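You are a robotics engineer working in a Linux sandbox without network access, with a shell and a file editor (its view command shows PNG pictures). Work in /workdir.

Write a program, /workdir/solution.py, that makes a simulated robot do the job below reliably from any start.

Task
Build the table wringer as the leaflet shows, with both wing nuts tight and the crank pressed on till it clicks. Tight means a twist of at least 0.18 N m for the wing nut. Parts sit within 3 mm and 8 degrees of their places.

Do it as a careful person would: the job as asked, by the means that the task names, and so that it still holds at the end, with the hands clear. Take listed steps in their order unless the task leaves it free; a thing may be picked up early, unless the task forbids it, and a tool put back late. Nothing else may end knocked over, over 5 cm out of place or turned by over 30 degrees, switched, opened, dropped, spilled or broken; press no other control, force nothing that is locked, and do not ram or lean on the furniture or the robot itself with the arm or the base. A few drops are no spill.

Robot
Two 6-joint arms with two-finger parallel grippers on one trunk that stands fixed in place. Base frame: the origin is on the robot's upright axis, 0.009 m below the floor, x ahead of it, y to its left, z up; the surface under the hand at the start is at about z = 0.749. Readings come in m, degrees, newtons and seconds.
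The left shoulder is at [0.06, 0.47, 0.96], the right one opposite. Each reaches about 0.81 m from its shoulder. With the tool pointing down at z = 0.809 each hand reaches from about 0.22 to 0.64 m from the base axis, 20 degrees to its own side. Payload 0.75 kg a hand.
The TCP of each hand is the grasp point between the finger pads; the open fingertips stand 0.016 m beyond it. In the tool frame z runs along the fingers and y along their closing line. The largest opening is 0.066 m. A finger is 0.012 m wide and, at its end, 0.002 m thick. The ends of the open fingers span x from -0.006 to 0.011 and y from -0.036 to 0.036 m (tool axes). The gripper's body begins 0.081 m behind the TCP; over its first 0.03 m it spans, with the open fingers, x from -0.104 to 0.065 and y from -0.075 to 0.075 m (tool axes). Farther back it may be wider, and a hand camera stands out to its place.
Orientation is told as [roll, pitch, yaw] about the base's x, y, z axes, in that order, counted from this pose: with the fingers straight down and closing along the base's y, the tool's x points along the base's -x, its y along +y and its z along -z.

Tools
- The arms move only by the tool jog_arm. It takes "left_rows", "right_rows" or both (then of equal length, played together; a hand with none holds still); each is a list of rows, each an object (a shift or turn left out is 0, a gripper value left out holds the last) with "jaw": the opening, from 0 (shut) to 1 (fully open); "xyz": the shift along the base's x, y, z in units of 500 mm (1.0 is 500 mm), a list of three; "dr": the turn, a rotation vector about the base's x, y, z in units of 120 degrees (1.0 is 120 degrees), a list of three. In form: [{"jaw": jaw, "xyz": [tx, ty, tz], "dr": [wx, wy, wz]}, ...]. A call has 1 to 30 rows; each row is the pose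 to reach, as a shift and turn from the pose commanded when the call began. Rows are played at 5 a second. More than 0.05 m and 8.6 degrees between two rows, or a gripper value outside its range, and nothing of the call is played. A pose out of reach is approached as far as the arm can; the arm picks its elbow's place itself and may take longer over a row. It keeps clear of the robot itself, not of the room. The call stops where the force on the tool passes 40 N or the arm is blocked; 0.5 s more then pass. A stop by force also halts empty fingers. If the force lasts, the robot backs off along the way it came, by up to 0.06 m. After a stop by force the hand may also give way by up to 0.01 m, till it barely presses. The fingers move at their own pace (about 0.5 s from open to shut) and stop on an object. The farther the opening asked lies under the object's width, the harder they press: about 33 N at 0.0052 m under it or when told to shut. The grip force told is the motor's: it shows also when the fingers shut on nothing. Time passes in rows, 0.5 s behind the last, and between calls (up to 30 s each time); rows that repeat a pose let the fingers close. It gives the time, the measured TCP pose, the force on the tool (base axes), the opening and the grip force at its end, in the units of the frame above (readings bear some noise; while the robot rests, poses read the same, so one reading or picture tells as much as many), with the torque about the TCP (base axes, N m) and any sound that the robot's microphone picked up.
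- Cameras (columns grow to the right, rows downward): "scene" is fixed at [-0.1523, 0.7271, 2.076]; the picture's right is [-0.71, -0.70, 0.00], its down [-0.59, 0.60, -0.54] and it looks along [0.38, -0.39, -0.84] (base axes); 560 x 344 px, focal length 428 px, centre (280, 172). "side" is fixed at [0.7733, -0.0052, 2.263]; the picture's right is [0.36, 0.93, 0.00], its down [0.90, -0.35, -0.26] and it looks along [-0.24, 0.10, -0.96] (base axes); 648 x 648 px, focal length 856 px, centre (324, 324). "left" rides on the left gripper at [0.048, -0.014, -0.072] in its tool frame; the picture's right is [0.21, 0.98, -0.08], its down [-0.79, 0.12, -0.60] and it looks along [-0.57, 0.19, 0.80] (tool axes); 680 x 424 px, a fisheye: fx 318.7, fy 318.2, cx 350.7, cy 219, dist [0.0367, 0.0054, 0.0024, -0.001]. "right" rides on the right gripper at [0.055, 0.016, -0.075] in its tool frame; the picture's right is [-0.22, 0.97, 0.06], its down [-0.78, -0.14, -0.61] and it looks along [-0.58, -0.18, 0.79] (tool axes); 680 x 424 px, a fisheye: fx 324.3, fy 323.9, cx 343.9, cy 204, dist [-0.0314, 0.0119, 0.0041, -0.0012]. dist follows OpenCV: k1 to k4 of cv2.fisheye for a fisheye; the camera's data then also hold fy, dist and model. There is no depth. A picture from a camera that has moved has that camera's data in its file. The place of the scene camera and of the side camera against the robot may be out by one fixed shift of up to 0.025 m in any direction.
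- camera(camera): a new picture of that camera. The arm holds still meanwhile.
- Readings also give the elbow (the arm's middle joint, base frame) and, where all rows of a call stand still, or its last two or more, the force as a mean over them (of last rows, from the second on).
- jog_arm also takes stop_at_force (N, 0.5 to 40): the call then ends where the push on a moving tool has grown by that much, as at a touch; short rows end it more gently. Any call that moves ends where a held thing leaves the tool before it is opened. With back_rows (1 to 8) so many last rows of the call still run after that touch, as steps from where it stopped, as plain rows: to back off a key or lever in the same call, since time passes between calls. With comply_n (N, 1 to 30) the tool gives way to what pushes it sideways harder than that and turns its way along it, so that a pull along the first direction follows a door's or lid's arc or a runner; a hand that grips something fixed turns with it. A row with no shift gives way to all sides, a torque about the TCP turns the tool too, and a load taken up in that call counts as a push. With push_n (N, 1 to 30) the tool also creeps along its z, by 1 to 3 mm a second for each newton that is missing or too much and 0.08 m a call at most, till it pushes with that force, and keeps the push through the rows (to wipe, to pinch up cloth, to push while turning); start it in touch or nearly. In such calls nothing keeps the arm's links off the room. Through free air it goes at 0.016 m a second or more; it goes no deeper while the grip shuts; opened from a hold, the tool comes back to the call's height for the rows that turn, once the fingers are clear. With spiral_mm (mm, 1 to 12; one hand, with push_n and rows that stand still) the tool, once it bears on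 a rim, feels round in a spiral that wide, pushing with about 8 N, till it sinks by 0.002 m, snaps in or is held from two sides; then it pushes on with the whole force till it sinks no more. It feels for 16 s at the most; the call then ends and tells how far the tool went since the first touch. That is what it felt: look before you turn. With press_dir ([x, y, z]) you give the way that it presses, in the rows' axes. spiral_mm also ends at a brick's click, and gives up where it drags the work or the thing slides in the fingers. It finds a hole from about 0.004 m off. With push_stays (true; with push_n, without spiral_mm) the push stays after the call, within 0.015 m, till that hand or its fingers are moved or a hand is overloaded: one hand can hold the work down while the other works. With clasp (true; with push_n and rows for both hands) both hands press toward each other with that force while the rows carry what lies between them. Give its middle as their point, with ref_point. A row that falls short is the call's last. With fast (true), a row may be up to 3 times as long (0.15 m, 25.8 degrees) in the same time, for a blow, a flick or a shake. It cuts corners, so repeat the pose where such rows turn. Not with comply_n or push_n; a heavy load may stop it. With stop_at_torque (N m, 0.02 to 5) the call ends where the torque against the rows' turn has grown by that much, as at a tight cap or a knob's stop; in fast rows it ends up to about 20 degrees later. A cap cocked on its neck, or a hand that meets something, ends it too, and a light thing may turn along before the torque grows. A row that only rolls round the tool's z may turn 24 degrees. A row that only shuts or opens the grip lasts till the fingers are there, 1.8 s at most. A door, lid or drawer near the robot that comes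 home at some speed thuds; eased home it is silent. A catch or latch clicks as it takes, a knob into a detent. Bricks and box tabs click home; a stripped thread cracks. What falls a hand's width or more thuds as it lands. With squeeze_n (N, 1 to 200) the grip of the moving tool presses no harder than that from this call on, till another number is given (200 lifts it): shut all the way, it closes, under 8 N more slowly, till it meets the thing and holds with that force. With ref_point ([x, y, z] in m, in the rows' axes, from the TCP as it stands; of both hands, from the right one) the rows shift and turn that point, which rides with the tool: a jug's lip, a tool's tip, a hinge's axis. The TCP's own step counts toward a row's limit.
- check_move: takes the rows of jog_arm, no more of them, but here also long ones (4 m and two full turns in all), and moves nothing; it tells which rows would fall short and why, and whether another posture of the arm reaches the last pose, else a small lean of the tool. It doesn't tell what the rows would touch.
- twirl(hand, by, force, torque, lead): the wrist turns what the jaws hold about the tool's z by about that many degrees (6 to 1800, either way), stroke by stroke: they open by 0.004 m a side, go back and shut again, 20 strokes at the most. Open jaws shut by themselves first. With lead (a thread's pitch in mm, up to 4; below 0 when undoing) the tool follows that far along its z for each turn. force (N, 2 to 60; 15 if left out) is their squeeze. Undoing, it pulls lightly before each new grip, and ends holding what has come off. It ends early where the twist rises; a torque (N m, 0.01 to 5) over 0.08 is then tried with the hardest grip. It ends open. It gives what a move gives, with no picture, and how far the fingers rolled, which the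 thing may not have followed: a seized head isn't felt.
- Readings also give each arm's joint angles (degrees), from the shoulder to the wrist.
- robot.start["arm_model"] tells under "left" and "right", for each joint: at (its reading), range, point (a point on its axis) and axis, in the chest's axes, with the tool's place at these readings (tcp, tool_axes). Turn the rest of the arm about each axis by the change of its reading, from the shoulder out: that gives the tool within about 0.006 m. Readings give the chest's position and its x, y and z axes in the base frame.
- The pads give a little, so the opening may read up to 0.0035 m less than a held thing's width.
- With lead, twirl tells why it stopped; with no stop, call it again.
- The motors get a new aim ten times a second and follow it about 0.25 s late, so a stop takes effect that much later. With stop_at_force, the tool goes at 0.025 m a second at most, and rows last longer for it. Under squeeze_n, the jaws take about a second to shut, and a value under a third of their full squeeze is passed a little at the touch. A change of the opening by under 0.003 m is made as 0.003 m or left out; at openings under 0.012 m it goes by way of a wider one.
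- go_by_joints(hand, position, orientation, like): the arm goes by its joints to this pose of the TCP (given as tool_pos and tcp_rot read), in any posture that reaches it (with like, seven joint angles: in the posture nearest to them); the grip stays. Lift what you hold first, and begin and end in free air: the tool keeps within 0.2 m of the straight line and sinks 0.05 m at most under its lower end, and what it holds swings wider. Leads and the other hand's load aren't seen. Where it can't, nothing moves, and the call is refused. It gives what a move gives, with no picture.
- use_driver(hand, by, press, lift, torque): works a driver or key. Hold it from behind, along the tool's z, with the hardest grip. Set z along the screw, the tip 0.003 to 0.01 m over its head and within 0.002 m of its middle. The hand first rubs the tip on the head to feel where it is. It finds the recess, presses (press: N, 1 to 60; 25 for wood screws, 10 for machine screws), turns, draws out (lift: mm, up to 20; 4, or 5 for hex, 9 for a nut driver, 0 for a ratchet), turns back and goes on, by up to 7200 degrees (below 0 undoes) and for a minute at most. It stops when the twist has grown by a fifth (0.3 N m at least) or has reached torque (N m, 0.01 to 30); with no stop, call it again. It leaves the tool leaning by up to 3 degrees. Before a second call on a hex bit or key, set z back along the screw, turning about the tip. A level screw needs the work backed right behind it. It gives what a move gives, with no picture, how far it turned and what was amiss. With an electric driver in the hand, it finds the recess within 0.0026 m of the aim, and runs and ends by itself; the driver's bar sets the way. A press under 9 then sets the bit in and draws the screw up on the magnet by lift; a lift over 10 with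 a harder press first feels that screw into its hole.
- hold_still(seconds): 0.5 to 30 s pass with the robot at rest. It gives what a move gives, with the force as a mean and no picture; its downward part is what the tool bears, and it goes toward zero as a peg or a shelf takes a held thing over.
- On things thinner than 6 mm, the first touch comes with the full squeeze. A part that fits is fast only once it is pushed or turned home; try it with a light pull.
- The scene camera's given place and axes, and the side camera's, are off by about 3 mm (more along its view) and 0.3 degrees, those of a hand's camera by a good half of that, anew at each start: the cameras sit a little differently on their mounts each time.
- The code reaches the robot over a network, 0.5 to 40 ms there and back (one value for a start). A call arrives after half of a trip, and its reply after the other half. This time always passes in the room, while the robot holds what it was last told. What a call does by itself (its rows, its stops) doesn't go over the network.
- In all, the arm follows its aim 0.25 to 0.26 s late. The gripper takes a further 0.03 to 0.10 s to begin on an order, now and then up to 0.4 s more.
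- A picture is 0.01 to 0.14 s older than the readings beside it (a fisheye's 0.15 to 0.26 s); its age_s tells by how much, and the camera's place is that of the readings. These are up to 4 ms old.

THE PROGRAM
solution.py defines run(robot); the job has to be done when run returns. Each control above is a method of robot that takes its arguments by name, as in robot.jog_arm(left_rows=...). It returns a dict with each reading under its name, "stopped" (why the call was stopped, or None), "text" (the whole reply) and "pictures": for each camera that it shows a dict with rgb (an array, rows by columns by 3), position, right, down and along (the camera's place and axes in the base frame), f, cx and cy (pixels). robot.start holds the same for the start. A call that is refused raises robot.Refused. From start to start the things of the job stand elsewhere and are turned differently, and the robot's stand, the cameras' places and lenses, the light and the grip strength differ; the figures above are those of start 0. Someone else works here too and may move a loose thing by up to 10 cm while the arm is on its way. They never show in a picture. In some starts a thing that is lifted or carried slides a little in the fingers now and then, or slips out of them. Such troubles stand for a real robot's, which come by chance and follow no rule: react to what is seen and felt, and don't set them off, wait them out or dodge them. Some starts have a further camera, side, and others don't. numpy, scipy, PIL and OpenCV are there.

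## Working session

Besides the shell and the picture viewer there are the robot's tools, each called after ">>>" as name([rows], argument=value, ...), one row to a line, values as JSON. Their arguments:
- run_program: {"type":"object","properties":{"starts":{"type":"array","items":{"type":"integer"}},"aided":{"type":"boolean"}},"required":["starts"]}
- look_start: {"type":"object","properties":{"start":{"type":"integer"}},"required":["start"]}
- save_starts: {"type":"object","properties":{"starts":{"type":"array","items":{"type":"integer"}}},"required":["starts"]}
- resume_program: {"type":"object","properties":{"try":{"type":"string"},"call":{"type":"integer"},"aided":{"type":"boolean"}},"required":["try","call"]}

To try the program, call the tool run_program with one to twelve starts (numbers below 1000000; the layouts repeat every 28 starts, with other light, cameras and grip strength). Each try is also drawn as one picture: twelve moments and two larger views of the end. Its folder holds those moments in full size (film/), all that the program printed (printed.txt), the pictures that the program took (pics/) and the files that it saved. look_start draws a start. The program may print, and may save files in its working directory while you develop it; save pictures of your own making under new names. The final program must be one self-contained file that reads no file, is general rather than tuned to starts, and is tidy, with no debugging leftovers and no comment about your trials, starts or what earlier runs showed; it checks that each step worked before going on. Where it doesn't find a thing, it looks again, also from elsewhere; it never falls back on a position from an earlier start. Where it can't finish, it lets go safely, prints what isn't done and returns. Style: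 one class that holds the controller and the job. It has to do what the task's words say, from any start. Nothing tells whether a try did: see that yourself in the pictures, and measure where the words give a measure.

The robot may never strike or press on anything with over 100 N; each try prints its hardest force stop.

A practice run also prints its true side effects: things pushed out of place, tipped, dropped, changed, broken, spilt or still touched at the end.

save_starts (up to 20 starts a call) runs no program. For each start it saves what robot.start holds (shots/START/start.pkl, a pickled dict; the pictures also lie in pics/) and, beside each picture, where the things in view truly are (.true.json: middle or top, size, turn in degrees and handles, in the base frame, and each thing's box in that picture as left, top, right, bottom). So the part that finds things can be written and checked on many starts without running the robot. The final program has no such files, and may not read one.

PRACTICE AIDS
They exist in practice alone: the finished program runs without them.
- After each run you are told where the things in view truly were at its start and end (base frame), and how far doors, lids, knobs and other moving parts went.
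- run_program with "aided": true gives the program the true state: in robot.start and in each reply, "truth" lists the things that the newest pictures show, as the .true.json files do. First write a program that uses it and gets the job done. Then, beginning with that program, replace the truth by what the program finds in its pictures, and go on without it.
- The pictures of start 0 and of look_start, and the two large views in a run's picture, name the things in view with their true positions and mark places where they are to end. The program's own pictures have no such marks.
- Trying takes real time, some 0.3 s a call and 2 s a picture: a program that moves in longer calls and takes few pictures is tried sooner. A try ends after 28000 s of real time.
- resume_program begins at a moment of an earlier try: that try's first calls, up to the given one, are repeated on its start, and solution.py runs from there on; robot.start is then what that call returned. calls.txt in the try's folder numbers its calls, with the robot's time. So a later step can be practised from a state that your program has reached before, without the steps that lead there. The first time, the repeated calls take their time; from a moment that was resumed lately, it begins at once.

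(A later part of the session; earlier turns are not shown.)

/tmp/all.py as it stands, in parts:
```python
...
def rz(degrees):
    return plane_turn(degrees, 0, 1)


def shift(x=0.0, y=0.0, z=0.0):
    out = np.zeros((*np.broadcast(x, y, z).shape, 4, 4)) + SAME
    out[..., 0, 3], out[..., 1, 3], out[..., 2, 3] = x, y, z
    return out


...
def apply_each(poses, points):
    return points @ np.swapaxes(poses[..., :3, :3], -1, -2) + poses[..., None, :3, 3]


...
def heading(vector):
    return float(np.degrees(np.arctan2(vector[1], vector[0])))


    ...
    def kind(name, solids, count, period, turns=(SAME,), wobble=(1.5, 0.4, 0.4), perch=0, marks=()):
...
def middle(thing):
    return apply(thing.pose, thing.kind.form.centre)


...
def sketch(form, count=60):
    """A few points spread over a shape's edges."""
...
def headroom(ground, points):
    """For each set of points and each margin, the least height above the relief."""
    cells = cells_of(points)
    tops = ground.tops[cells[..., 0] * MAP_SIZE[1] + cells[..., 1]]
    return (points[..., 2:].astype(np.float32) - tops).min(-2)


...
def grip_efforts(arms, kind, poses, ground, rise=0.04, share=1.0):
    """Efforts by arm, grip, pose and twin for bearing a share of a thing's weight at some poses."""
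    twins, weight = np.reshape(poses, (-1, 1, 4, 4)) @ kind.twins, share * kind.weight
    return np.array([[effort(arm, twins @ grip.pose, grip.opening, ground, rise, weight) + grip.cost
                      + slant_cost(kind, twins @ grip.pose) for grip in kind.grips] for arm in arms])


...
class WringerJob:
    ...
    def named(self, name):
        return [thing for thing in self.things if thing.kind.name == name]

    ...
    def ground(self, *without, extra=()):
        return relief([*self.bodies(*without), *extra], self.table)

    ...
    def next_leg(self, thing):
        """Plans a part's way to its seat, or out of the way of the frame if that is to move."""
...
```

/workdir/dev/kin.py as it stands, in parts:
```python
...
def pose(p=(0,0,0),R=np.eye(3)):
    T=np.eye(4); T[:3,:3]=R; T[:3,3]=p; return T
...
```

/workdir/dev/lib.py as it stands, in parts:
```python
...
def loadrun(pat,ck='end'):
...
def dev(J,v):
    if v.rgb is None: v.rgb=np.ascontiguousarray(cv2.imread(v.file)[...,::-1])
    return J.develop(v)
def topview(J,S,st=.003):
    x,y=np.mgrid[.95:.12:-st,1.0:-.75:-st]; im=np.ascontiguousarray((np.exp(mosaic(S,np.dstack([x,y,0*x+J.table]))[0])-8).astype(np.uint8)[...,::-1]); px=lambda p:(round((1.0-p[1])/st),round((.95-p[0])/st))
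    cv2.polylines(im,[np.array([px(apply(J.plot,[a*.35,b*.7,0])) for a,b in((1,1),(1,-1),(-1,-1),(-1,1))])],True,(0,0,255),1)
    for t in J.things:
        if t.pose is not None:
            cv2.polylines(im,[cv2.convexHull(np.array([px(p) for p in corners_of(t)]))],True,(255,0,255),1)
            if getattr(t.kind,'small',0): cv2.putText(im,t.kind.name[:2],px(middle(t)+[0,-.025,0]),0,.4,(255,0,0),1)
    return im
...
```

```bash
cd /workdir/dev; grep -E "LEG|SETB|STEP|pulled|lift" ../runs/072_start212/out.txt | sed 's/  */ /g' | cut -c1-220 | uniq | head -60; python - <<'E'
from lib import *
ims=[]
for ck in ('plac','crea1','end'):
    J,V,seen=loadrun('072_start212',ck)
    S=[dev(J,v) for v in V[:14]]
    ims.append(topview(J,S))
cv2.imwrite('/tmp/t.jpg',np.vstack(ims))
E
```

```text
 57 89 LEG brass left cost 6.7 at [449.8 -13.2 773.9] tilt 30 [566.5 603.2 749.1]
 74 121 LEG bar left cost 194.6 at [558.1 371.3 756.8] tilt 20 [678.1 434.5 749.1]
 91 151 LEG pan left cost 9.3 at [473.6 207.5 759.7] tilt 16 [678.7 297. 749.1]
 138 215 pulled frame [-8.4 -3.6 0. 0. 0. -3.7] 
 138 215 LEG brass left cost 5.1 at [566.5 603.2 773.2] tilt 0 [395.1 184.7 749.1]
 152 243 LEG wing left cost 9.6 at [601.4 444.9 757.4] tilt 30 [395.6 616.8 751.3]
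 167 266 LEG bar left cost 35.7 at [678.1 434.5 756.5] tilt 42 [374.7 426.3 749.1]
 176 279 lift 5.3/5.1 bar [-4.5 -0.3 36.2 0.3 1.1 -0.1] 
 183 288 LEG pan left cost 9.8 at [678.7 297. 758.5] tilt 30 [664.9 368.1 749.1]
 222 342 pulled frame [ -4.8 -228.1 0. 0. 0. -3.1] 
 222 342 SETBACK no grip is within reach [clear_away>next_leg>relay]
 224 350 SETBACK no grip is within reach [clear_away>next_leg>relay]
 226 355 SETBACK no grip is within reach [clear_away>next_leg>relay]
 228 359 SETBACK no grip is within reach [clear_away>next_leg>relay]
 251 389 pulled frame [ -1.3 -188.3 0. 0. 0. -4.9] 
 251 389 LEG brass left cost 6.4 at [395.1 184.7 773.2] tilt 15 [523.4 610.7 749.1]
 266 416 LEG wing left cost 12.8 at [340. 321.6 757.5] tilt 32 [323.4 260. 751.3]
 280 439 SETBACK no grip is within reach [clear_away>next_leg>relay]
 282 443 SETBACK no grip is within reach [clear_away>next_leg>relay]
 284 448 SETBACK no grip is within reach [clear_away>next_leg>relay]
 286 452 SETBACK no grip is within reach [clear_away>next_leg>relay]
 314 486 pulled frame [ 22. -44.6 0. 0. 0. -5.9] 
 314 486 LEG bar left cost 59.0 at [374.7 426.3 756.5] tilt 13 [447.1 149.9 749.1]
 319 495 SETBACK the fingers ran into something [clear_away>advance>grasp]
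 321 497 LEG bar left cost 41.0 at [391.2 429.2 757.1] tilt 13 [447.1 149.9 749.1]
 335 518 SETBACK it has slipped in the fingers [put_down>check_load>see_load]
 342 532 LEG bar right cost 33.8 at [460.8 -30.3 756.5] tilt 42 [ 492.7 -490.2 749.1]
 345 540 SETBACK it is not where it was [advance>grasp>see_lying]
 352 552 LEG bar left cost 47.6 at [348.4 424.8 756.8] tilt 20 [447.1 149.9 749.1]
 382 595 LEG pan left cost 0.7 at [664.9 368.1 758.8] tilt 0 seat
 408 639 LEG beari right cost 8.3 at [ 254.9 -252.6 759.8] tilt 30 [474.5 16.9 749.3]
 423 662 LEG beari left cost 1.4 at [474.5 16.9 759.8] tilt 15 seat
 446 698 LEG beari right cost 9.2 at [ 321.3 -419.3 759.8] tilt 30 [474.5 16.9 749.3]
 463 723 LEG beari left cost 1.6 at [474.5 16.9 759.8] tilt 15 seat
 487 759 LEG cream left cost 66.0 at [371.1 -46.9 772.1] tilt 43 [589. 427.4 770.3]
 497 776 lift 5.8/6.1 cream [-7.2 9.5 6.7 3.2 2.3 -0.3] 
 499 778 lift 6.3/6.1 cream [-13.3 20. 5.7 3.2 2.8 0. ] 
 501 781 lift 6.8/6.1 cream [-20.9 30.1 7.8 3.2 2.7 -0.1] 
 503 783 lift 7.6/6.1 cream [-30.5 44.6 3.6 3.4 3.4 0.2] 
 505 787 lift 8.6/6.1 cream [-37.2 56.4 27.6 1.8 1.2 -0.1] 
 508 792 SETBACK it is too heavy at that reach [fit_part>advance>lift]
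 510 795 SETBACK no grip is within reach [fit_part>next_leg>relay]
 512 800 SETBACK no grip is within reach [fit_part>next_leg>relay]
 514 805 SETBACK no grip is within reach [fit_part>next_leg>relay]
 516 810 SETBACK no grip is within reach [fit_part>next_leg>relay]
 518 815 SETBACK no grip is within reach [fit_part>next_leg>relay]
 520 820 SETBACK no grip is within reach [fit_part>next_leg>relay]
 522 825 SETBACK no grip is within reach [fit_part>next_leg>relay]
 524 830 SETBACK no grip is within reach [fit_part>next_leg>relay]
 526 835 SETBACK no grip is within reach [fit_part>next_leg>relay]
 528 840 SETBACK no grip is within reach [fit_part>next_leg>relay]
 530 844 SETBACK no grip is within reach [fit_part>next_leg>relay]
 532 850 SETBACK no grip is within reach [fit_part>next_leg>relay]
 534 855 SETBACK no grip is within reach [fit_part>next_leg>relay]
 536 860 SETBACK no grip is within reach [fit_part>next_leg>relay]
 538 865 SETBACK no grip is within reach [fit_part>next_leg>relay]
 540 870 SETBACK no grip is within reach [fit_part>next_leg>relay]
 542 875 SETBACK no grip is within reach [fit_part>next_leg>relay]
 544 880 SETBACK no grip is within reach [fit_part>next_leg>relay]
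 546 885 SETBACK no grip is within reach [fit_part>next_leg>relay]
```

View /tmp/t.jpg

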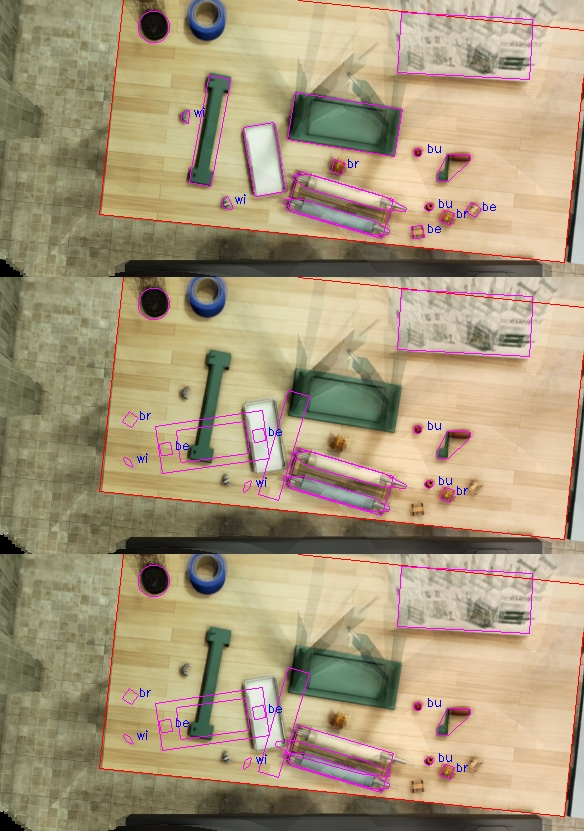

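```bash
cd /workdir/dev; cat ../src/d_arm.py | sed -n 1,133p; cat > q40.py <<'E'
from lib import *
for ck in ('crea1','end'):
    J,V,seen=loadrun('072_start212',ck); J.swept=[]
    c=J.named('cream roller')[0]; print(J.scale, c.kind.weight, c.pose[:3,3])
    for rem in (None,'bar','wing nut'):
        keep=list(J.things)
        if rem: J.things=[t for t in J.things if t.kind.name!=rem and (rem=='bar' or t.kind.name!='bar')]
        t0=time.time(); c.grudges=0
        try:
            leg=J.next_leg(c); print(ck,rem,leg.arm.name,leg.cost,None if leg.stop is None else (leg.stop[:3,3],leg.settled[:3,3],heading(leg.stop[:3,0])),time.time()-t0)
        except Setback as e: print(ck,rem,e)
        print(grip_efforts(J.arms.values(),c.kind,c.pose,J.ground(c)).min((1,2,3)),grip_efforts(J.arms.values(),c.kind,c.pose,J.ground(c),share=0).min((1,2,3)))
        J.things=keep
E
python q40.py
```

```text
# ---------------------------------------------------------------- the arms

HANDS = ("left", "right")
SHOULDER = {"left": np.array([0.06, 0.47, 0.96]), "right": np.array([0.06, -0.47, 0.96])}
OUTWARD = {"left": 1, "right": -1}
UPPER_ARM, FOREARM, HAND, ELBOW_BEND = 0.3059, 0.3, 0.1997, 11.23
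JOINT_LOW = np.array([-100.0, -95, 24, -168, 14, -168])
JOINT_HIGH = np.array([100.0, 69, 165, 168, 121, 168])
OPEN = 66 * MM
PLAY = np.array([0.13, 0.65, 0.45, 0.22, 0.18, 0.12])   # degrees that friction holds a joint back
STIFFNESS = np.array([70, 330, 260, 77, 130, 8.0])      # N m for a radian
SHOULDER_TORQUE = 12.05                                 # N m
OWN_WEIGHTS = np.array([20.9, 12.9, 3.9])               # N that act at the end of each link


def forward(hand, joints):
    """Pose of the tool for six joint angles."""
    waist, shoulder, elbow, twist, pitch, roll = np.moveaxis(joints, -1, 0)
    return (shift(*SHOULDER[hand]) @ rz(waist) @ ry(shoulder + ELBOW_BEND) @ shift(z=UPPER_ARM)
            @ ry(elbow - ELBOW_BEND) @ shift(z=FOREARM) @ rz(twist) @ ry(pitch) @ rz(roll)
            @ shift(z=HAND))


def postures(hand, poses):
    """Joint angles that reach the poses; the elbow is straight where they are too far."""
    wrist = poses[..., :3, 3] - HAND * poses[..., :3, 2] - SHOULDER[hand]
    bend = np.arccos(np.clip((norm(wrist) ** 2 - UPPER_ARM ** 2 - FOREARM ** 2)
                             / (2 * UPPER_ARM * FOREARM), -1, 1))
    waist = np.arctan2(wrist[..., 1], wrist[..., 0])
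    lean = (np.arctan2(norm(wrist[..., :2]), wrist[..., 2])
            - np.arctan2(FOREARM * np.sin(bend), UPPER_ARM + FOREARM * np.cos(bend)))
    cw, sw, cf, sf = np.cos(waist), np.sin(waist), np.cos(lean + bend), np.sin(lean + bend)
    forearm = np.stack([cw * cf, sw * cf, -sf, -sw, cw, 0 * cw, cw * sf, sw * sf, cf], -1)
    m = forearm.reshape(*waist.shape, 3, 3) @ poses[..., :3, :3]
    joints = [waist, lean, bend, np.arctan2(m[..., 1, 2], m[..., 0, 2]),
              np.arccos(np.clip(m[..., 2, 2], -1, 1)), np.arctan2(m[..., 2, 1], -m[..., 2, 0])]
    return np.degrees(np.stack(joints, -1)) + [0, -ELBOW_BEND, ELBOW_BEND, 0, 0, 0]


def levers_of(hand, joints):
    """How far the fingertips move for a radian of each joint."""
    tips = (forward(hand, joints + np.vstack([np.zeros(6), np.eye(6) / 100])) @ TIP)[:, :3, 3]
    return (tips[1:] - tips[0]) / np.radians(0.01)


def payload(joints):
    """The weight at the tool that the shoulder can just lift."""
    _, shoulder, elbow, twist, pitch, _ = np.radians(np.moveaxis(joints, -1, 0))
    slope = shoulder + elbow
    outward = np.sin(slope) * np.cos(pitch) + np.cos(slope) * np.sin(pitch) * np.cos(twist)
    spans = np.stack([UPPER_ARM * np.sin(shoulder + np.radians(ELBOW_BEND)), FOREARM * np.sin(slope),
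                      HAND * outward], -1)
    return (SHOULDER_TORQUE - spans @ OWN_WEIGHTS) / np.maximum(spans.sum(-1), 0.1)


def leeway(joints):
    """Degrees left to the nearest joint limit."""
    return np.minimum(joints - JOINT_LOW, JOINT_HIGH - joints).min(-1)


def paced(hand, path, pace):
    """Postures along a path of postures, about pace apart, that start and end gently."""
    poses = forward(hand, path)
    steps = np.maximum(norm(np.diff(poses[:, :3, 3], axis=0)),
                       0.25 * norm(np.diff(poses[:, :3, :3], axis=0)).max(1))
    way = np.concatenate([[0], np.cumsum((steps + 1e-9) / pace)])
    ramp = np.minimum(1, 0.3 + 0.4 * np.arange(np.ceil(way[-1] + min(1.5, 2 * way[-1]))))
    marks = np.cumsum(np.minimum(ramp, ramp[::-1] ** 1.6))
    return np.column_stack([np.interp(marks / marks[-1] * way[-1], way, q) for q in path.T])


def read_tool(reply, hand):
    roll, pitch, yaw = reply[hand + "_tcp_rot"]
    return shift(*reply[hand + "_tool_pos"]) @ rz(yaw) @ ry(pitch) @ rx(roll) @ DOWN


def polar(hand, azimuth, radius, height, tilt=0.0, roll=0.0):
    """A tool pose given round the hand's shoulder; tilt leans the fingers outward."""
    return (shift(*SHOULDER[hand][:2]) @ rz(azimuth) @ shift(radius, 0, height) @ ry(-tilt)
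            @ rz(roll) @ DOWN)


# An arm's bias: six joint offsets and two tilts of its base in degrees, the base's shift in mm.
BIAS_SPREAD = np.array([1.5, 1.2, 1.2, 3, 2.5, 3, 0.6, 0.6, 4, 4, 3])


def stand(hand, bias):
    return (shift(*(SHOULDER[hand] + bias[8:] * MM)) @ rx(bias[6]) @ ry(bias[7])
            @ shift(*-SHOULDER[hand]))


def biased(hand, bias, joints):
    """Where the tool truly is when the joints read as given."""
    return stand(hand, bias) @ forward(hand, joints + bias[:6])


def solve(arm, poses):
    """What the joints read when the tool truly is at the poses."""
    return postures(arm.name, inv(stand(arm.name, arm.bias)) @ poses) - arm.bias[:6]


def adjust(sightings, start):
    """Both arms' biases, the table's height and the kit's scale that best explain the sightings.

    Each sighting is the pose, in a hand's camera, of a thing that stood still at its anchor.
    """
    anchors = list({id(item.anchor): item.anchor for item in sightings}.values())

    def errors(x):
        places = {id(anchor): shift(a * MM, b * MM, x[22] * MM - anchor[2, 3]) @ anchor @ rz(c)
                  for anchor, (a, b, c) in zip(anchors, x[24:].reshape(-1, 3))}
        out = []
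        for item in sightings:
            bias = x[:22].reshape(2, 11)[HANDS.index(item.hand)]
            seen = item.seen.copy()
            seen[:3, 3] *= x[23] / 100
            camera = biased(item.hand, bias, item.joints) @ item.mount
            out.append(item.weights @ gap(inv(camera) @ places[id(item.anchor)] @ inv(seen),
                                          np.eye(4)))
        return np.array(out), places[id(anchors[-1])]

    x = np.concatenate([start, np.zeros(3 * len(anchors))])
    usual = np.concatenate([np.zeros(22), [740, 100], np.zeros(3 * len(anchors))])
    firmness = np.concatenate([BIAS_SPREAD, BIAS_SPREAD, [10, 6], [100] * 3 * len(anchors)]) ** -2.0
    for width in (1000, 30, 12, 6, 4, 4, 4):
        error = errors(x)[0]
        slopes = np.array([(errors(x + 1e-3 * e)[0] - error).ravel() / 1e-3 for e in np.eye(len(x))])
        pull = slopes * np.repeat(1 / (1 + (norm(error) / width) ** 2), 6)
        x = x - np.linalg.solve(pull @ slopes.T + np.diag(firmness),
                                pull @ error.ravel() + firmness * (x - usual))
    return x[:24], errors(x)[1]

1.0500297497326652 6.135934020152179 [ 0.37 -0.03  0.77]
crea1 None left 74.3501106192577 (array([0.59, 0.44, 0.77]), array([0.59, 0.44, 0.77]), -80.55045775491986) 2.7377750873565674
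[ inf 0.93] [0.44 0.11]
crea1 bar left 57.86292209423893 (array([0.34, 0.35, 0.77]), array([0.34, 0.35, 0.77]), 97.77393817739897) 2.580160617828369
[ inf 0.93] [0.44 0.11]
crea1 wing nut left 53.990970640863125 (array([0.32, 0.44, 0.77]), array([0.32, 0.44, 0.77]), 82.60538247799175) 2.531637191772461
[ inf 0.93] [0.44 0.11]
1.0500297497326652 6.135934020152179 [0.34 0.02 0.78]
end None no grip is within reach
[inf inf] [inf inf]
end bar no grip is within reach
[inf inf] [inf inf]
end wing nut no grip is within reach
[inf inf] [inf inf]
```

```bash
cd /workdir/runs; grep -E " lift [0-9]" 06[4-9]*/out.txt 07*/out.txt | sed 's/  */ /g' | cut -c1-120; grep -E "LEG (cream|grey)" 06[6-9]*/out.txt 07*/out.txt | sed 's/  */ /g; s/.out.txt//' | cut -c1-130
```

```text
065_start24/out.txt: 430 649 lift 7.7/6.4 cream [-4.1 11.8 24.8 1.7 1.1 0.1] 
065_start24/out.txt: 431 650 lift 8.4/6.4 cream [-11.2 23.6 27.2 1.7 0.8 0.2] 
065_start24/out.txt: 432 652 lift 9.2/6.4 cream [-18.5 37.5 27.7 1.6 0.7 0.3] 
065_start24/out.txt: 433 653 lift 10.0/6.4 cream [-26. 48.5 30.5 1.5 0.6 0.4] 
065_start26/out.txt: 337 485 lift 7.8/6.2 grey [-6.6 10.5 26.3 1.4 1.3 0.4] 
065_start26/out.txt: 338 486 lift 8.5/6.2 grey [-14.6 21.9 27.6 1.5 1.3 0.1] 
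065_start26/out.txt: 339 487 lift 9.3/6.2 grey [-23.9 33. 28.6 1.3 1.2 0.1] 
066_start121/out.txt: 204 334 lift 6.8/5.5 bar [-10.3 -0.4 30.4 0. 1.5 -0.2] 
066_start121/out.txt: 307 485 lift 6.7/5.5 bar [-9. 8.4 25.3 1.5 0.7 -0.3] 
066_start121/out.txt: 308 487 lift 7.4/5.5 bar [-19.9 18.2 26.5 1.2 0.6 -0.2] 
066_start121/out.txt: 309 488 lift 8.0/5.5 bar [-26. 30.7 30.8 1.2 -0.7 -1.1] 
066_start130/out.txt: 426 692 lift 6.7/5.4 bar [-9.9 -3.3 27.9 -0.3 1.6 0. ] 
066_start130/out.txt: 427 693 lift 7.4/5.4 bar [-22.1 -11.7 29.3 -0.6 1.5 0. ] 
066_start136/out.txt: 237 356 lift 6.3/5.3 bar [-11.2 -2.6 27.9 -0.2 1.5 -0.6] 
066_start136/out.txt: 238 357 lift 7.0/5.3 bar [-25.3 -3.6 29.5 -0.2 1.3 -0.6] 
066_start136/out.txt: 371 560 lift 7.9/6.4 cream [-6.5 11.1 25.2 1.7 1.2 0.1] 
066_start136/out.txt: 372 562 lift 8.6/6.4 cream [-13.1 23.7 26.6 1.7 1. 0.1] 
066_start136/out.txt: 373 563 lift 9.4/6.4 cream [-19.4 35.7 28.5 1.6 0.9 0.1] 
067_start141/out.txt: 96 150 lift 6.0/4.7 bar [-12.3 -1.2 27.6 0. 1.5 -0.1] 
067_start141/out.txt: 97 151 lift 6.6/4.7 bar [-26.7 -3.6 29.5 -0.1 1.7 -0.3] 
067_start141/out.txt: 192 287 lift 5.8/4.7 bar [-9.3 -3.6 26.4 -0.7 1.9 0.1] 
067_start141/out.txt: 193 288 lift 6.5/4.7 bar [-22. -12.1 28.7 -0.8 1.4 -0.5] 
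067_start146/out.txt: 479 719 lift 2.4/1.9 brass [-6.5 -8.9 24.3 -1.2 1.2 -0.1] 
067_start146/out.txt: 480 720 lift 2.8/1.9 brass [-16.4 -17.6 26.4 -0.8 0.8 -0.2] 
067_start146/out.txt: 481 721 lift 3.2/1.9 brass [-28. -26. 26.6 -0.7 0.9 -0. ] 
067_start146/out.txt: 482 723 lift 3.6/1.9 brass [-38.3 -36.6 28.7 -0.6 0.5 -0.1] 
067_start156/out.txt: 129 219 lift 5.6/5.0 bar [-10.3 -1.6 24. 0.3 1.5 -0.7] 
067_start156/out.txt: 130 221 lift 6.2/5.0 bar [-24.7 -1.6 26.1 0.2 1.7 -0.8] 
067_start156/out.txt: 131 222 lift 6.8/5.0 bar [-39.2 -0.8 27.8 0.3 1.5 -0.6] 
067_start156/out.txt: 132 223 lift 7.4/5.0 bar [-53.6 -0.6 29. 0.3 1.4 -0.6] 
067_start156/out.txt: 324 506 lift 5.7/5.0 bar [-11.9 -1.9 23.7 0.1 1.8 -0.6] 
067_start156/out.txt: 325 507 lift 6.2/5.0 bar [-25.2 -3. 25.8 0.2 2. -0.3] 
067_start156/out.txt: 326 508 lift 6.8/5.0 bar [-37.7 -2.8 26.8 -0. 1.8 0.4] 
067_start156/out.txt: 327 510 lift 7.4/5.0 bar [-49.9 5. 32.9 -0.8 1.6 2.8] 
068_start156/out.txt: 458 712 lift 6.4/6.1 cream [-5.6 13.8 6.6 2.7 2.8 1.4] 
068_start156/out.txt: 459 713 lift 7.0/6.1 cream [-13.8 25. 5.2 2.5 3.2 1.6] 
068_start156/out.txt: 460 714 lift 7.7/6.1 cream [-22.6 37.3 5.4 2.7 3.3 1.7] 
068_start156/out.txt: 461 715 lift 8.4/6.1 cream [-31.7 49.8 5.1 2.8 3.4 1.6] 
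068_start156/out.txt: 462 716 lift 9.5/6.1 cream [-42.9 67.3 4.9 2.8 3.4 1.5] 
069_start156/out.txt: 458 712 lift 6.2/6.1 cream [-6.7 8.2 14. 2.5 1.8 -0.1] 
069_start156/out.txt: 460 714 lift 6.7/6.1 cream [-11.9 18. 17.1 2.1 1.6 -0.2] 
069_start156/out.txt: 462 716 lift 7.3/6.1 cream [-15. 25.4 36.9 0.8 0.2 -0.3] 
070_start170/out.txt: 397 567 lift 5.1/4.3 grey [ 2.6 3.2 42.7 0.3 -0.6 -0. ] 
070_start177/out.txt: 253 397 lift 6.2/5.4 bar [-3.6 0.5 38.8 0.6 0.5 -0.2] 
070_start195/out.txt: 481 705 lift 6.3/5.0 cream [-1.6 4.1 35.4 1. 0.4 -0.3] 
071_start208/out.txt: 141 263 lift 5.2/4.3 bar [-4.2 -0.8 39.1 0.1 0.7 -0.2] 
071_start213/out.txt: 174 267 lift 4.4/3.7 bar [-2.6 -2.6 39.4 -0.3 0.1 -0.1] 
072_start212/out.txt: 176 279 lift 5.3/5.1 bar [-4.5 -0.3 36.2 0.3 1.1 -0.1] 
072_start212/out.txt: 497 776 lift 5.8/6.1 cream [-7.2 9.5 6.7 3.2 2.3 -0.3] 
072_start212/out.txt: 499 778 lift 6.3/6.1 cream [-13.3 20. 5.7 3.2 2.8 0. ] 
072_start212/out.txt: 501 781 lift 6.8/6.1 cream [-20.9 30.1 7.8 3.2 2.7 -0.1] 
072_start212/out.txt: 503 783 lift 7.6/6.1 cream [-30.5 44.6 3.6 3.4 3.4 0.2] 
072_start212/out.txt: 505 787 lift 8.6/6.1 cream [-37.2 56.4 27.6 1.8 1.2 -0.1] 
066_start115: 342 536 LEG cream left cost 0.1 at [329.7 168.8 771.1] tilt 14 seat
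066_start115: 370 581 LEG grey left cost 0.1 at [260.7 184.6 771.5] tilt 14 seat
066_start117: 251 371 LEG cream left cost 2.4 at [340.2 99.2 768.7] tilt 14 seat
066_start117: 275 409 LEG grey left cost 0.2 at [273.1 113.5 768.4] tilt 20 seat
066_start125: 368 600 LEG cream left cost 0.2 at [316.6 376.3 771.5] tilt 15 seat
066_start125: 412 664 LEG grey left cost 0.1 at [394.1 385.9 773.1] tilt 14 seat
066_start130: 226 399 LEG cream left cost 0.1 at [335.7 320. 764.9] tilt 14 seat
066_start130: 269 461 LEG grey left cost 0.1 at [241.4 330.9 768.9] tilt 14 seat
066_start134: 297 456 LEG cream left cost 0.2 at [353.3 101.2 761.5] tilt 15 seat
066_start134: 342 518 LEG grey left cost 0.1 at [268.3 134.4 761.9] tilt 14 seat
066_start136: 363 549 LEG cream left cost 4.3 at [330. -14.6 771.2] tilt 20 seat
066_start136: 394 595 LEG grey left cost 0.7 at [256.6 10.2 769.9] tilt 20 seat
067_start140: 255 401 LEG cream left cost 0.3 at [346.4 113.7 772.8] tilt 16 seat
067_start140: 283 445 LEG grey left cost 0.1 at [275.1 130.7 773.4] tilt 14 seat
067_start141: 356 517 LEG cream left cost 0.3 at [408.9 97.3 766.4] tilt 16 seat
067_start141: 384 562 LEG grey left cost 0.0 at [330.9 126.3 765.9] tilt 0 seat
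067_start146: 344 526 LEG cream left cost 0.2 at [331.5 31. 771.7] tilt 15 seat
067_start146: 412 616 LEG grey left cost 0.1 at [256.6 44.6 770.3] tilt 14 seat
067_start148: 536 902 LEG cream right cost 7.7 at [311.5 -99.9 760.3] tilt 0 [271.3 -30. 755.7]
067_start148: 553 925 LEG cream left cost 1.1 at [271.8 -41.2 755.7] tilt 20 seat
067_start148: 580 965 LEG grey right cost 6.9 at [ 380.2 -108.6 761. ] tilt 33 [268.7 59.9 755.7]
067_start148: 596 989 LEG grey left cost 0.2 at [268.7 59.9 755.7] tilt 20 seat
067_start150: 406 650 LEG cream right cost 22.1 at [353.6 -74.1 767. ] tilt 33 [422.2 -60.4 763.2]
067_start150: 425 679 LEG cream left cost 5.5 at [455.2 61.6 763.2] tilt 20 seat
067_start150: 482 759 LEG grey left cost 3.8 at [284.8 -43.2 767.7] tilt 20 seat
067_start150: 486 767 LEG grey left cost 1.7 at [280.3 -24.4 767.3] tilt 15 seat
067_start155: 311 477 LEG cream right cost 7.4 at [441.9 -97.2 756.5] tilt 15 [304.2 49.2 753. ]
067_start155: 326 500 LEG cream left cost 0.7 at [304.6 38.1 753. ] tilt 20 seat
067_start155: 368 567 LEG grey right cost 5.4 at [373.7 -89.3 757.2] tilt 0 [301.1 -8.7 753. ]
067_start155: 384 591 LEG grey left cost 0.2 at [301.1 -8.7 753. ] tilt 15 seat
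068_start156: 449 696 LEG cream left cost 187.7 at [371.4 -47.5 773.4] tilt 43 [320.6 435.8 771. ]
069_start156: 449 696 LEG cream left cost 187.7 at [371.4 -47.5 773.4] tilt 43 [320.6 435.8 771. ]
069_start156: 475 743 LEG cream left cost 0.3 at [322.2 448.2 771. ] tilt 15 seat
069_start156: 499 780 LEG grey left cost 2.1 at [300.1 -14.7 774.1] tilt 20 seat
070_start170: 322 456 LEG cream right cost 7.0 at [318.5 -86.1 758.6] tilt 21 [356.1 -9.2 753.6]
070_start170: 337 479 LEG cream left cost 0.9 at [353.6 -20.2 753.6] tilt 20 seat
070_start170: 387 554 LEG grey left cost 7.2 at [250. -73.7 758.4] tilt 20 seat
070_start170: 407 582 LEG grey left cost 0.2 at [373.9 107.6 753.6] tilt 20 seat
070_start172: 470 732 LEG cream left cost 0.2 at [393.9 302.9 760.5] tilt 15 seat
070_start172: 496 774 LEG grey left cost 0.1 at [320.9 323.7 759.2] tilt 14 seat
070_start173: 254 373 LEG cream left cost 2.5 at [341. 101.9 767.3] tilt 14 seat
070_start173: 278 410 LEG grey left cost 0.3 at [275.3 114.7 767.4] tilt 21 seat
070_start177: 421 654 LEG cream left cost 0.1 at [370.3 104.1 772.5] tilt 0 seat
070_start177: 462 720 LEG cream left cost 0.2 at [350.6 489.6 771.7] tilt 20 seat
070_start177: 526 804 LEG grey left cost 0.0 at [292.3 112.3 771.8] tilt 0 seat
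070_start182: 469 703 LEG cream left cost 0.2 at [405. 132.6 760.9] tilt 14 seat
070_start182: 531 786 LEG grey left cost 0.1 at [317.8 179.5 761.8] tilt 0 seat
070_start190: 272 414 LEG cream left cost 0.2 at [351.6 101.3 763.5] tilt 14 seat
070_start190: 336 503 LEG grey left cost 0.1 at [267.2 135.2 762.7] tilt 14 seat
070_start195: 472 689 LEG cream left cost 13.1 at [408.1 -26.6 767.2] tilt 34 [305.1 352.2 764.6]
070_start195: 489 718 LEG cream left cost 0.2 at [304.1 364. 764.6] tilt 15 seat
070_start195: 515 756 LEG grey left cost 0.5 at [332.3 -7.1 768. ] tilt 20 seat
071_start203: 305 452 LEG cream left cost 0.7 at [351.4 15.7 755.5] tilt 15 seat
071_start203: 346 510 LEG grey left cost 0.3 at [284.1 31.9 756. ] tilt 15 seat
071_start207: 427 661 LEG cream left cost 4.8 at [360.7 7.3 761.7] tilt 20 seat
071_start207: 470 725 LEG grey left cost 0.3 at [296. 14.2 761.7] tilt 14 seat
071_start208: 333 538 LEG cream left cost 0.2 at [437.3 270.4 759.5] tilt 15 seat
071_start208: 358 580 LEG grey left cost 0.1 at [363.8 277.4 759.7] tilt 14 seat
071_start209: 309 472 LEG cream left cost 0.2 at [309.6 367.4 772.4] tilt 15 seat
071_start209: 333 510 LEG grey left cost 0.1 at [386.6 371.5 774.9] tilt 14 seat
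071_start213: 291 442 LEG cream left cost 0.2 at [334.7 168.3 763.5] tilt 20 seat
071_start213: 333 502 LEG grey left cost 0.2 at [266.2 186.1 763.5] tilt 20 seat
071_start215: 233 353 LEG cream left cost 0.5 at [268.5 12. 759.4] tilt 20 seat
071_start215: 258 390 LEG grey left cost 0.3 at [342.9 10.4 762.8] tilt 15 seat
071_start216: 403 602 LEG cream left cost 1.9 at [480.4 71.2 757.1] tilt 20 seat
071_start216: 407 610 LEG cream left cost 2.5 at [462.6 81. 761.1] tilt 15 seat
071_start216: 451 673 LEG grey left cost 0.2 at [399.6 75.9 760.6] tilt 15 seat
072_start210: 475 728 LEG cream left cost 0.1 at [405.5 132.6 761.6] tilt 14 seat
072_start210: 504 776 LEG grey left cost 0.1 at [316.4 179.2 764.4] tilt 0 seat
072_start212: 487 759 LEG cream left cost 66.0 at [371.1 -46.9 772.1] tilt 43 [589. 427.4 770.3]
072_start217: 261 399 LEG cream left cost 0.6 at [285. 110. 765.9] tilt 1 seat
072_start217: 340 506 LEG grey left cost 0.1 at [354.6 92.7 764.1] tilt 0 seat
072_start219: 313 478 LEG cream left cost 0.3 at [374.6 139.7 764. ] tilt 15 seat
072_start219: 337 516 LEG grey left cost 0.0 at [299.7 156.3 763. ] tilt 1 seat
072_start221: 311 464 LEG cream left cost 0.5 at [310.9 48.8 763.8] tilt 14 seat
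072_start221: 337 504 LEG grey left cost 0.3 at [380.3 43.9 764.5] tilt 15 seat
072_start221: 355 527 LEG grey left cost 0.3 at [366.6 52.9 766.7] tilt 14 seat
072_start222: 322 467 LEG cream left cost 0.6 at [306.7 21.7 772. ] tilt 14 seat
072_start222: 368 527 LEG grey left cost 2.5 at [370.5 29. 772. ] tilt 20 seat
```

```bash
cd /workdir/dev; cat > q40.py <<'E'
from lib import *
J,V,seen=loadrun('072_start212','crea1'); J.swept=[]
c=J.named('cream roller')[0]
J.things=[t for t in J.things if t.kind.name!='bar']
g=J.ground(c); arms=list(J.arms.values())
print([ (t.kind.name,middle(t)) for t in J.things if t.pose is not None])
for x in (.2,.22,.44,.46,.48):
  for y in np.arange(-.2,.2,.04):
    P=shift(x+.25*y,y,J.table+c.kind.form.high[2])@rz(np.array([76,256]))
    free=(headroom(g,apply_each(P,sketch(c.kind.form)*[1,1,0]-[0,0,c.kind.form.high[2]]))>-.002).sum(1)
    print(x,round(y,2),free,grip_efforts(arms,c.kind,P,g).min((1,2,3)),grip_efforts(arms,c.kind,P,g,.02,0).min((1,2,3)))
E
python q40.py
```

```text
[('frame', array([0.46, 0.36, 0.86])), ('leaflet', array([ 0.81, -0.4 ,  0.87])), ('grey roller', array([ 0.3 , -0.01,  0.77])), ('pan', array([0.46, 0.36, 0.77])), ('cream roller', array([ 0.37, -0.05,  0.77])), ('rest', array([ 0.34, -0.02,  0.76])), ('crank', array([ 0.45, -0.36,  0.76])), ('buffer', array([ 0.33, -0.28,  0.76])), ('buffer', array([ 0.49, -0.25,  0.76])), ('brass block', array([0.52, 0.61, 0.77])), ('brass block', array([ 0.3 , -0.34,  0.77])), ('bearing', array([0.48, 0.22, 0.82])), ('bearing', array([0.44, 0.5 , 0.82])), ('wing nut', array([0.32, 0.26, 0.76])), ('wing nut', array([0.4 , 0.62, 0.76])), ('clutter', array([0.87, 0.54, 0.79]))]
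0.2 -0.2 [0 0] [inf inf] [inf inf]
0.2 -0.16 [0 0] [inf inf] [inf inf]
0.2 -0.12 [0 0] [inf inf] [inf inf]
0.2 -0.08 [0 0] [inf inf] [inf inf]
0.2 -0.04 [0 0] [inf inf] [inf inf]
0.2 0.0 [0 0] [inf inf] [inf inf]
0.2 0.04 [0 0] [inf inf] [inf inf]
0.2 0.08 [0 0] [inf inf] [inf inf]
0.2 0.12 [1 0] [1.3 inf] [1.3 inf]
0.2 0.16 [4 3] [0.37  inf] [0.37  inf]
0.22 -0.2 [0 0] [inf inf] [inf inf]
0.22 -0.16 [0 0] [inf inf] [inf inf]
0.22 -0.12 [0 0] [inf inf] [inf inf]
0.22 -0.08 [0 0] [inf inf] [inf inf]
0.22 -0.04 [0 0] [inf inf] [inf inf]
0.22 0.0 [0 0] [inf inf] [inf inf]
0.22 0.04 [1 0] [1.29  inf] [1.29 4.3 ]
0.22 0.08 [4 3] [0.38  inf] [0.38 1.88]
0.22 0.12 [4 4] [0.07  inf] [0.07 4.07]
0.22 0.16 [0 0] [0.07  inf] [0.07 4.22]
0.44 -0.2 [4 4] [ inf 0.02] [ inf 0.02]
0.44 -0.16 [4 4] [ inf 0.03] [ inf 0.02]
0.44 -0.12 [5 5] [ inf 0.18] [2.31 0.05]
0.44 -0.08 [5 5] [ inf 0.83] [0.96 0.11]
0.44 -0.04 [4 4] [inf 4.3] [0.6  0.17]
0.44 0.0 [4 4] [ inf 55.9] [0.32 0.35]
0.44 0.04 [0 2] [65.01   inf] [0.22 0.66]
0.44 0.08 [0 0] [70.54   inf] [0.94 1.71]
0.44 0.12 [0 0] [20.83   inf] [ 0.6  15.27]
0.44 0.16 [0 0] [27.39   inf] [1.05  inf]
0.46 -0.2 [2 2] [ inf 0.01] [ inf 0.01]
0.46 -0.16 [5 5] [ inf 0.07] [ inf 0.03]
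0.46 -0.12 [6 5] [ inf 0.27] [5.51 0.07]
0.46 -0.08 [6 6] [ inf 1.47] [1.41 0.13]
0.46 -0.04 [5 5] [ inf 7.23] [0.76 0.23]
0.46 0.0 [5 6] [inf inf] [0.43 0.46]
0.46 0.04 [0 3] [inf inf] [0.28 0.7 ]
0.46 0.08 [0 0] [inf inf] [0.53 1.82]
0.46 0.12 [0 0] [inf inf] [ 0.38 10.74]
0.46 0.16 [0 0] [inf inf] [1.25  inf]
0.48 -0.2 [0 0] [ inf 0.02] [ inf 0.02]
0.48 -0.16 [2 2] [ inf 0.16] [ inf 0.04]
0.48 -0.12 [6 4] [ inf 0.74] [ inf 0.11]
0.48 -0.08 [6 6] [ inf 1.86] [2.34 0.16]
0.48 -0.04 [6 6] [  inf 25.53] [1.05 0.27]
0.48 0.0 [5 6] [inf inf] [0.64 0.57]
0.48 0.04 [0 4] [inf inf] [0.38 0.87]
0.48 0.08 [0 0] [inf inf] [0.33 3.37]
0.48 0.12 [0 0] [inf inf] [0.55  inf]
0.48 0.16 [0 0] [inf inf] [1.63  inf]
```

```bash
cd /workdir/dev; ./lo 072_start212 487 510; ./nz 072_start212 485 562 roller;  ./nz 072_start212 485 562 rest; sed -n 1,125p ../src/g_move.py
```

```text
 0 0 == checkpoint find cpu 0
Done: finding the parts.
Setback: no grip is within reach.
Setback: no grip is within reach.
Setback: no grip is within reach.
Setback: no grip is within reach.
Setback: no grip is within reach.
Setback: no grip is within reach.
Setback: no grip is within reach.
Setback: no grip is within reach.
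Setback: the fingers ran into something.
Setback: it has slipped in the fingers.
Setback: it is not where it was.
Done: placing the frame.
Done: measuring the frame.
Done: pan.
Done: bearing.
 487 759 frame frame s54 w47 n383 [-0.3 0.7 -1.3 0.1 0.1 0 ] 
 487 759 seated beari s32 w24 n55 [0 -0.4 0 -0.4 0 1 ] 
 487 759 SEAT beari [0.4 0 0.1 0 -0.6 1.3] [-0.8 -0.5 -0.5] tilt 0 yaw 99.0 z [0.81, 0.831]
Done: bearing.
 487 759 == checkpoint crea1 cpu 126
 487 759 LEG cream left cost 66.0 at [371.1 -46.9 772.1] tilt 43 [589 427.4 770.3]
 489 767 lying cream s49 w27 n91 [-2.7 1.8 3.7 0.9 -0.3 1 ] 
 491 769 lying cream s46 w25 n67 [0.3 -0.3 0.5 -0.1 0 0.1] 
 494 772 grasp cream [0.5 -0.5 0.4 -0.2 0.1 0.2] 
 497 776 lift 5.8/6.1 cream [-7.2 9.5 6.7 3.2 2.3 -0.3] 
 499 778 lift 6.3/6.1 cream [-13.3 20 5.7 3.2 2.8 0 ] 
 501 781 lift 6.8/6.1 cream [-20.9 30.1 7.8 3.2 2.7 -0.1] 
 503 783 lift 7.6/6.1 cream [-30.5 44.6 3.6 3.4 3.4 0.2] 
 504 785 STOP jog_arm stopped in row 4 (left hand): the arm was blocked; the commanded pose is now the measured one
 505 787 lift 8.6/6.1 cream [-37.2 56.4 27.6 1.8 1.2 -0.1] 
 508 792 SETBACK it is too heavy at that reach [fit_part>advance>lift]
Setback: it is too heavy at that reach.
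 510 795 SETBACK no grip is within reach [fit_part>next_leg>relay]
Setback: no grip is within reach.
Setback: no grip is within reach.
Setback: no grip is within reach.
Setback: no grip is within reach.
Setback: no grip is within reach.
Setback: no grip is within reach.
Setback: no grip is within reach.
Setback: no grip is within reach.
Setback: no grip is within reach.
Setback: no grip is within reach.
Setback: no grip is within reach.
Setback: no grip is within reach.
Setback: no grip is within reach.
Setback: no grip is within reach.
Setback: no grip is within reach.
Setback: no grip is within reach.
Setback: no grip is within reach.
Setback: no grip is within reach.
Setback: no grip is within reach.
Setback: no grip is within reach.
Setback: no grip is within reach.
Setback: no grip is within reach.
Setback: no grip is within reach.
Setback: no grip is within reach.
Setback: no grip is within reach.
Stopped at cream roller: no grip is within reach Not done: cream roller, grey roller, brass block, brass block, buffer, buffer, bar, wing nut, wing nut, crank, centring the rollers
485 [369 -44 774] yaw -16.0 tilt 90 foot -13
485 [300 -11 774] yaw 164.0 tilt 90 foot -13
488 [337 -22 762] yaw -106.0 tilt 0 foot -15
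495 [370 -44 774] yaw -16.0 tilt 90 foot -13
495 [300 -12 774] yaw 164.0 tilt 90 foot -13
496 [362 -28 774] yaw -14.0 tilt 90 foot -12
496 [290  -5 774] yaw 165.0 tilt 90 foot -13
496 [328 -15 762] yaw -104.0 tilt 0 foot -15
497 [362 -34 780] yaw -15.0 tilt 90 foot -6
498 [355 -21 774] yaw -14.0 tilt 90 foot -11
498 [283   4 774] yaw 166.0 tilt 90 foot -13
498 [321  -6 762] yaw -104.0 tilt 0 foot -15
499 [356 -24 779] yaw -14.0 tilt 90 foot -7
499 [283   4 774] yaw 165.0 tilt 90 foot -13
499 [321  -5 762] yaw -104.0 tilt 0 foot -15
500 [347  -8 774] yaw -14.0 tilt 90 foot -11
500 [275  15 774] yaw 166.0 tilt 90 foot -13
500 [313   5 762] yaw -104.0 tilt 0 foot -15
501 [349 -14 781] yaw -15.0 tilt 90 foot -4
502 [338   3 774] yaw -14.0 tilt 90 foot -11
502 [266  25 774] yaw 166.0 tilt 90 foot -13
502 [303  16 762] yaw -104.0 tilt 0 foot -15
503 [339   1 778] yaw -14.0 tilt 90 foot -8
503 [304  16 762] yaw -104.0 tilt 0 foot -15
504 [326  20 774] yaw -14.0 tilt 90 foot -11
504 [253  38 774] yaw 166.0 tilt 90 foot -13
504 [290  28 762] yaw -104.0 tilt 0 foot -15
505 [333  12 802] yaw -21.0 tilt 89 foot 13
506 [337   5 782] yaw -15.0 tilt 90 foot -5
506 [256  32 774] yaw 166.0 tilt 90 foot -13
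506 [294  22 761] yaw -104.0 tilt 0 foot -15
507 [337   4 782] yaw -15.0 tilt 90 foot -5
507 [257  32 774] yaw 166.0 tilt 90 foot -13
507 [294  22 762] yaw -104.0 tilt 0 foot -15
508 [328   7 774] yaw -14.0 tilt 90 foot -17
508 [257  32 774] yaw 165.0 tilt 90 foot -13
488 [337 -22 762] yaw -106.0 tilt 0 foot -15
496 [328 -15 762] yaw -104.0 tilt 0 foot -15
498 [321  -6 762] yaw -104.0 tilt 0 foot -15
499 [321  -5 762] yaw -104.0 tilt 0 foot -15
500 [313   5 762] yaw -104.0 tilt 0 foot -15
502 [303  16 762] yaw -104.0 tilt 0 foot -15
503 [304  16 762] yaw -104.0 tilt 0 foot -15
504 [290  28 762] yaw -104.0 tilt 0 foot -15
506 [294  22 761] yaw -104.0 tilt 0 foot -15
507 [294  22 762] yaw -104.0 tilt 0 foot -15


# ---------------------------------------------------------------- the controller and the job

# Poses high over the table: azimuth, radius, tilt and roll, as for the left hand.
OUTLOOKS = [(22, 0.44, 5, 0), (10, 0.22, -15, -25), (-15, 0.24, -15, 0), (-55, 0.36, -12, 25),
            (-50, 0.49, 10, 0), (-25, 0.5, 12, -20), (-5, 0.42, -10, 0)]
PARKED = (5, 0.24, -5, 0)
# The pan's way into its pocket: along it, towards the gripped side and up, how far it is tipped and
# turned, and the newtons with which it is pushed along and aside.
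PAN_PATH = [(-9, -5, 15, 1, 0, 0, 0), (-9, -5, 4, 1, 0, 0, 0), (-9, 2, 4, 1, 0, 0, 1),
            (3, 2, 4, 1, 0, 2.3, 0.7), (3, 2, 9, 1.6, 0, 2.8, 0.7), (3, 2, 12.5, 2, 0, 4, 0.7),
            (2, 1.5, -2, 0, 0, 2, 0.5), (0, 1.5, -1, 0, 2, 0, 0.7), (0, 1.5, -1, 0, -2, 0, 0.7),
            (0, 0, -1, 0, 0, 0, 0)]
SEAT_SLACK = {"pan": (7, 4, 3, 2, 1.5, 2), "crank": (4, 1.5, 1.5, 7, 4, 3)}
# How parts may miss their seats: the pan lies on the rim, rollers slide, the crank droops and turns.
MISSES = {"pan": [shift(x * MM, 0, z * MM) for x, z in ((0, 0), (0, 5), (-10, 5), (10, 5))],
          "cream roller": shift(MM * np.array([0, -6, 6])), "grey roller": shift(MM * np.array([0, -6, 6])),
          "crank": [shift(z=out * MM) @ ry(0.8 * out) @ rz(turn)
                    for out in (0, 6, 11, 16) for turn in range(-45, 46, 15)]}
MOST_LEAD = 0.056   # with its command farther ahead than this, an arm counts as blocked
SNUG, TIGHT, PITCH = 0.13, 0.42, 1 * MM   # twists in N m: a nut begins to bear, and is surely tight
THREAD = 5.5 * MM   # how high over its seat a loose nut rests
DECK = 10.5 * MM    # just over the frame's base and the floor of its pan
SPOT_CORNERS = np.array([(x, y, 0.003) for x in (-0.012, 0.012) for y in (-0.012, 0.012)])


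class Setback(Exception):
    """A step did not work out."""


class WringerJob:
    """Controls both arms and keeps track of the things on the table.

    A part's pose is None while it is lost. It is placed once it has been left at its seat, and seated
    once it has been seen, felt or heard to be home. An arm's tool is the tool's calibrated pose, its
    load the part that it holds, and its hold that part's pose in the tool's axes.
    """

    def __init__(self, robot):
        self.robot = robot
        self.arms = {name: Record(name=name, bias=np.zeros(11), lens_shift=SAME, tint=None,
                                  sag=np.zeros(6), load=None, command=None) for name in HANDS}
        for hand, arm in self.arms.items():
            arm.mount = inv(read_tool(robot.start, hand)) @ camera_of(robot.start["pictures"][hand])[1]
        self.table, self.scale, self.busy = 0.74, 1.0, None
        self.snapped, self.frame_astray, self.setbacks = False, False, 0
        self.overshoots = {(end, upper): 0.9 * MM for end in SIDES for upper in (0, 1)}
        self.sightings, self.things, self.swept = [], [], []
        self.note(robot.start)

    # ------------------------------------------------------------ moving

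    def note(self, reply):
        self.reply = reply
        self.snapped |= any(sound in str(reply.get("heard")) for sound in ("snap", "click"))
        for arm in self.arms.values():
            arm.joints = postures(arm.name, read_tool(reply, arm.name))
            arm.tool = biased(arm.name, arm.bias, arm.joints)
            arm.width = reply[arm.name + "_width"]
        return reply

    def learn_sag(self, arm, travel):
        """Learns how far the joints rest from their command, friction aside."""
        lag = arm.joints - postures(arm.name, arm.command)
        shown = np.where(np.abs(travel) > 0.13, lag + np.sign(travel) * PLAY,
                         np.clip(arm.sag, lag - PLAY, lag + PLAY))
        arm.sag = np.clip(arm.sag + (0.85 if norm(travel) > 10 else 0.6) * (shown - arm.sag), -4, 4)
        arm.aim = arm.joints

    def reset_command(self, arm, joints):
        """Goes to a posture by an absolute order, after which the commanded pose is known."""
        pose = forward(arm.name, joints)
        turn = Rotation.from_matrix((pose @ DOWN)[:3, :3]).as_euler("xyz", degrees=True)
        side = -OUTWARD[arm.name]
        like = np.insert(joints * [side, 1, 1, side, 1, side], 2, 0)
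        self.note(self.robot.go_by_joints(hand=arm.name, position=pose[:3, 3].tolist(),
                                          orientation=turn.tolist(), like=like.tolist()))
        arm.command, arm.aim, arm.sag, arm.in_step = pose, arm.joints, arm.joints - joints, True

    def follow(self, arm, path, opening=None, free=True, **options):
        """Plays postures as rows, leading each joint by its sag and friction.

        free tells that the move ends without touching anything. Gives why it stopped, if it did.
        """
        orders, mark, before = [], arm.aim, arm.joints
        lead = np.clip(postures(arm.name, arm.command) + arm.sag - arm.aim, -PLAY, PLAY) * 0.7
        for joints in path:
            going = np.abs(joints - mark) > 0.05
            before = np.where(going & ((joints - mark) * lead < 0), mark, before)
            lead = np.where(going, np.sign(joints - mark) * PLAY, lead)
            mark = np.where(going, joints, mark)
            orders.append(forward(arm.name, joints - arm.sag + lead))
        jaw = {} if opening is None else {"jaw": float(np.clip(opening / OPEN, 0, 1))}
        for first in range(0, len(orders), 30):
            poses = [arm.command, *orders[first:first + 30]]
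            strides = norm(np.reshape([gap(b, a) for a, b in zip(poses, poses[1:])], (-1, 2, 3)))
            fast = {"fast": True} if (strides > (0.049, 0.148)).any() else {}
            rows = [{"xyz": (step[:3] / 0.5).tolist(), "dr": (np.degrees(step[3:]) / 120).tolist(),
                     **jaw} for step in (gap(pose, arm.command) for pose in poses[1:])]
            self.note(self.robot.jog_arm(**{arm.name + "_rows": rows}, **fast, **options))
            arm.command, arm.aim = poses[-1], path[-1]
            if self.reply["stopped"]:
                self.lose_step(arm)
                if "left the tool" in self.reply["stopped"]:
                    raise Setback("it has slipped out of the fingers")
                return self.reply["stopped"]
        if free:
            self.learn_sag(arm, arm.joints - before)
        return None

    def lose_step(self, arm):
        """After a stop the robot commands the pose that it has reached."""
        arm.command, arm.aim, arm.in_step = forward(arm.name, arm.joints - arm.sag), arm.joints, False

    def line(self, arm, *poses, pace=0.03, **options):
        """Moves the tool straight from pose to pose."""
        rows = [arm.aim]
        for pose in poses:
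            start = biased(arm.name, arm.bias, rows[-1])
            step = gap(pose, start)
            path = solve(arm, np.array([moved(start, t * step) for t in np.linspace(0, 1, 25)]))
            if leeway(path).min() < min(-4, leeway(path[0])):
                raise Setback("it is out of reach")
            rows.extend(paced(arm.name, path, pace))
```

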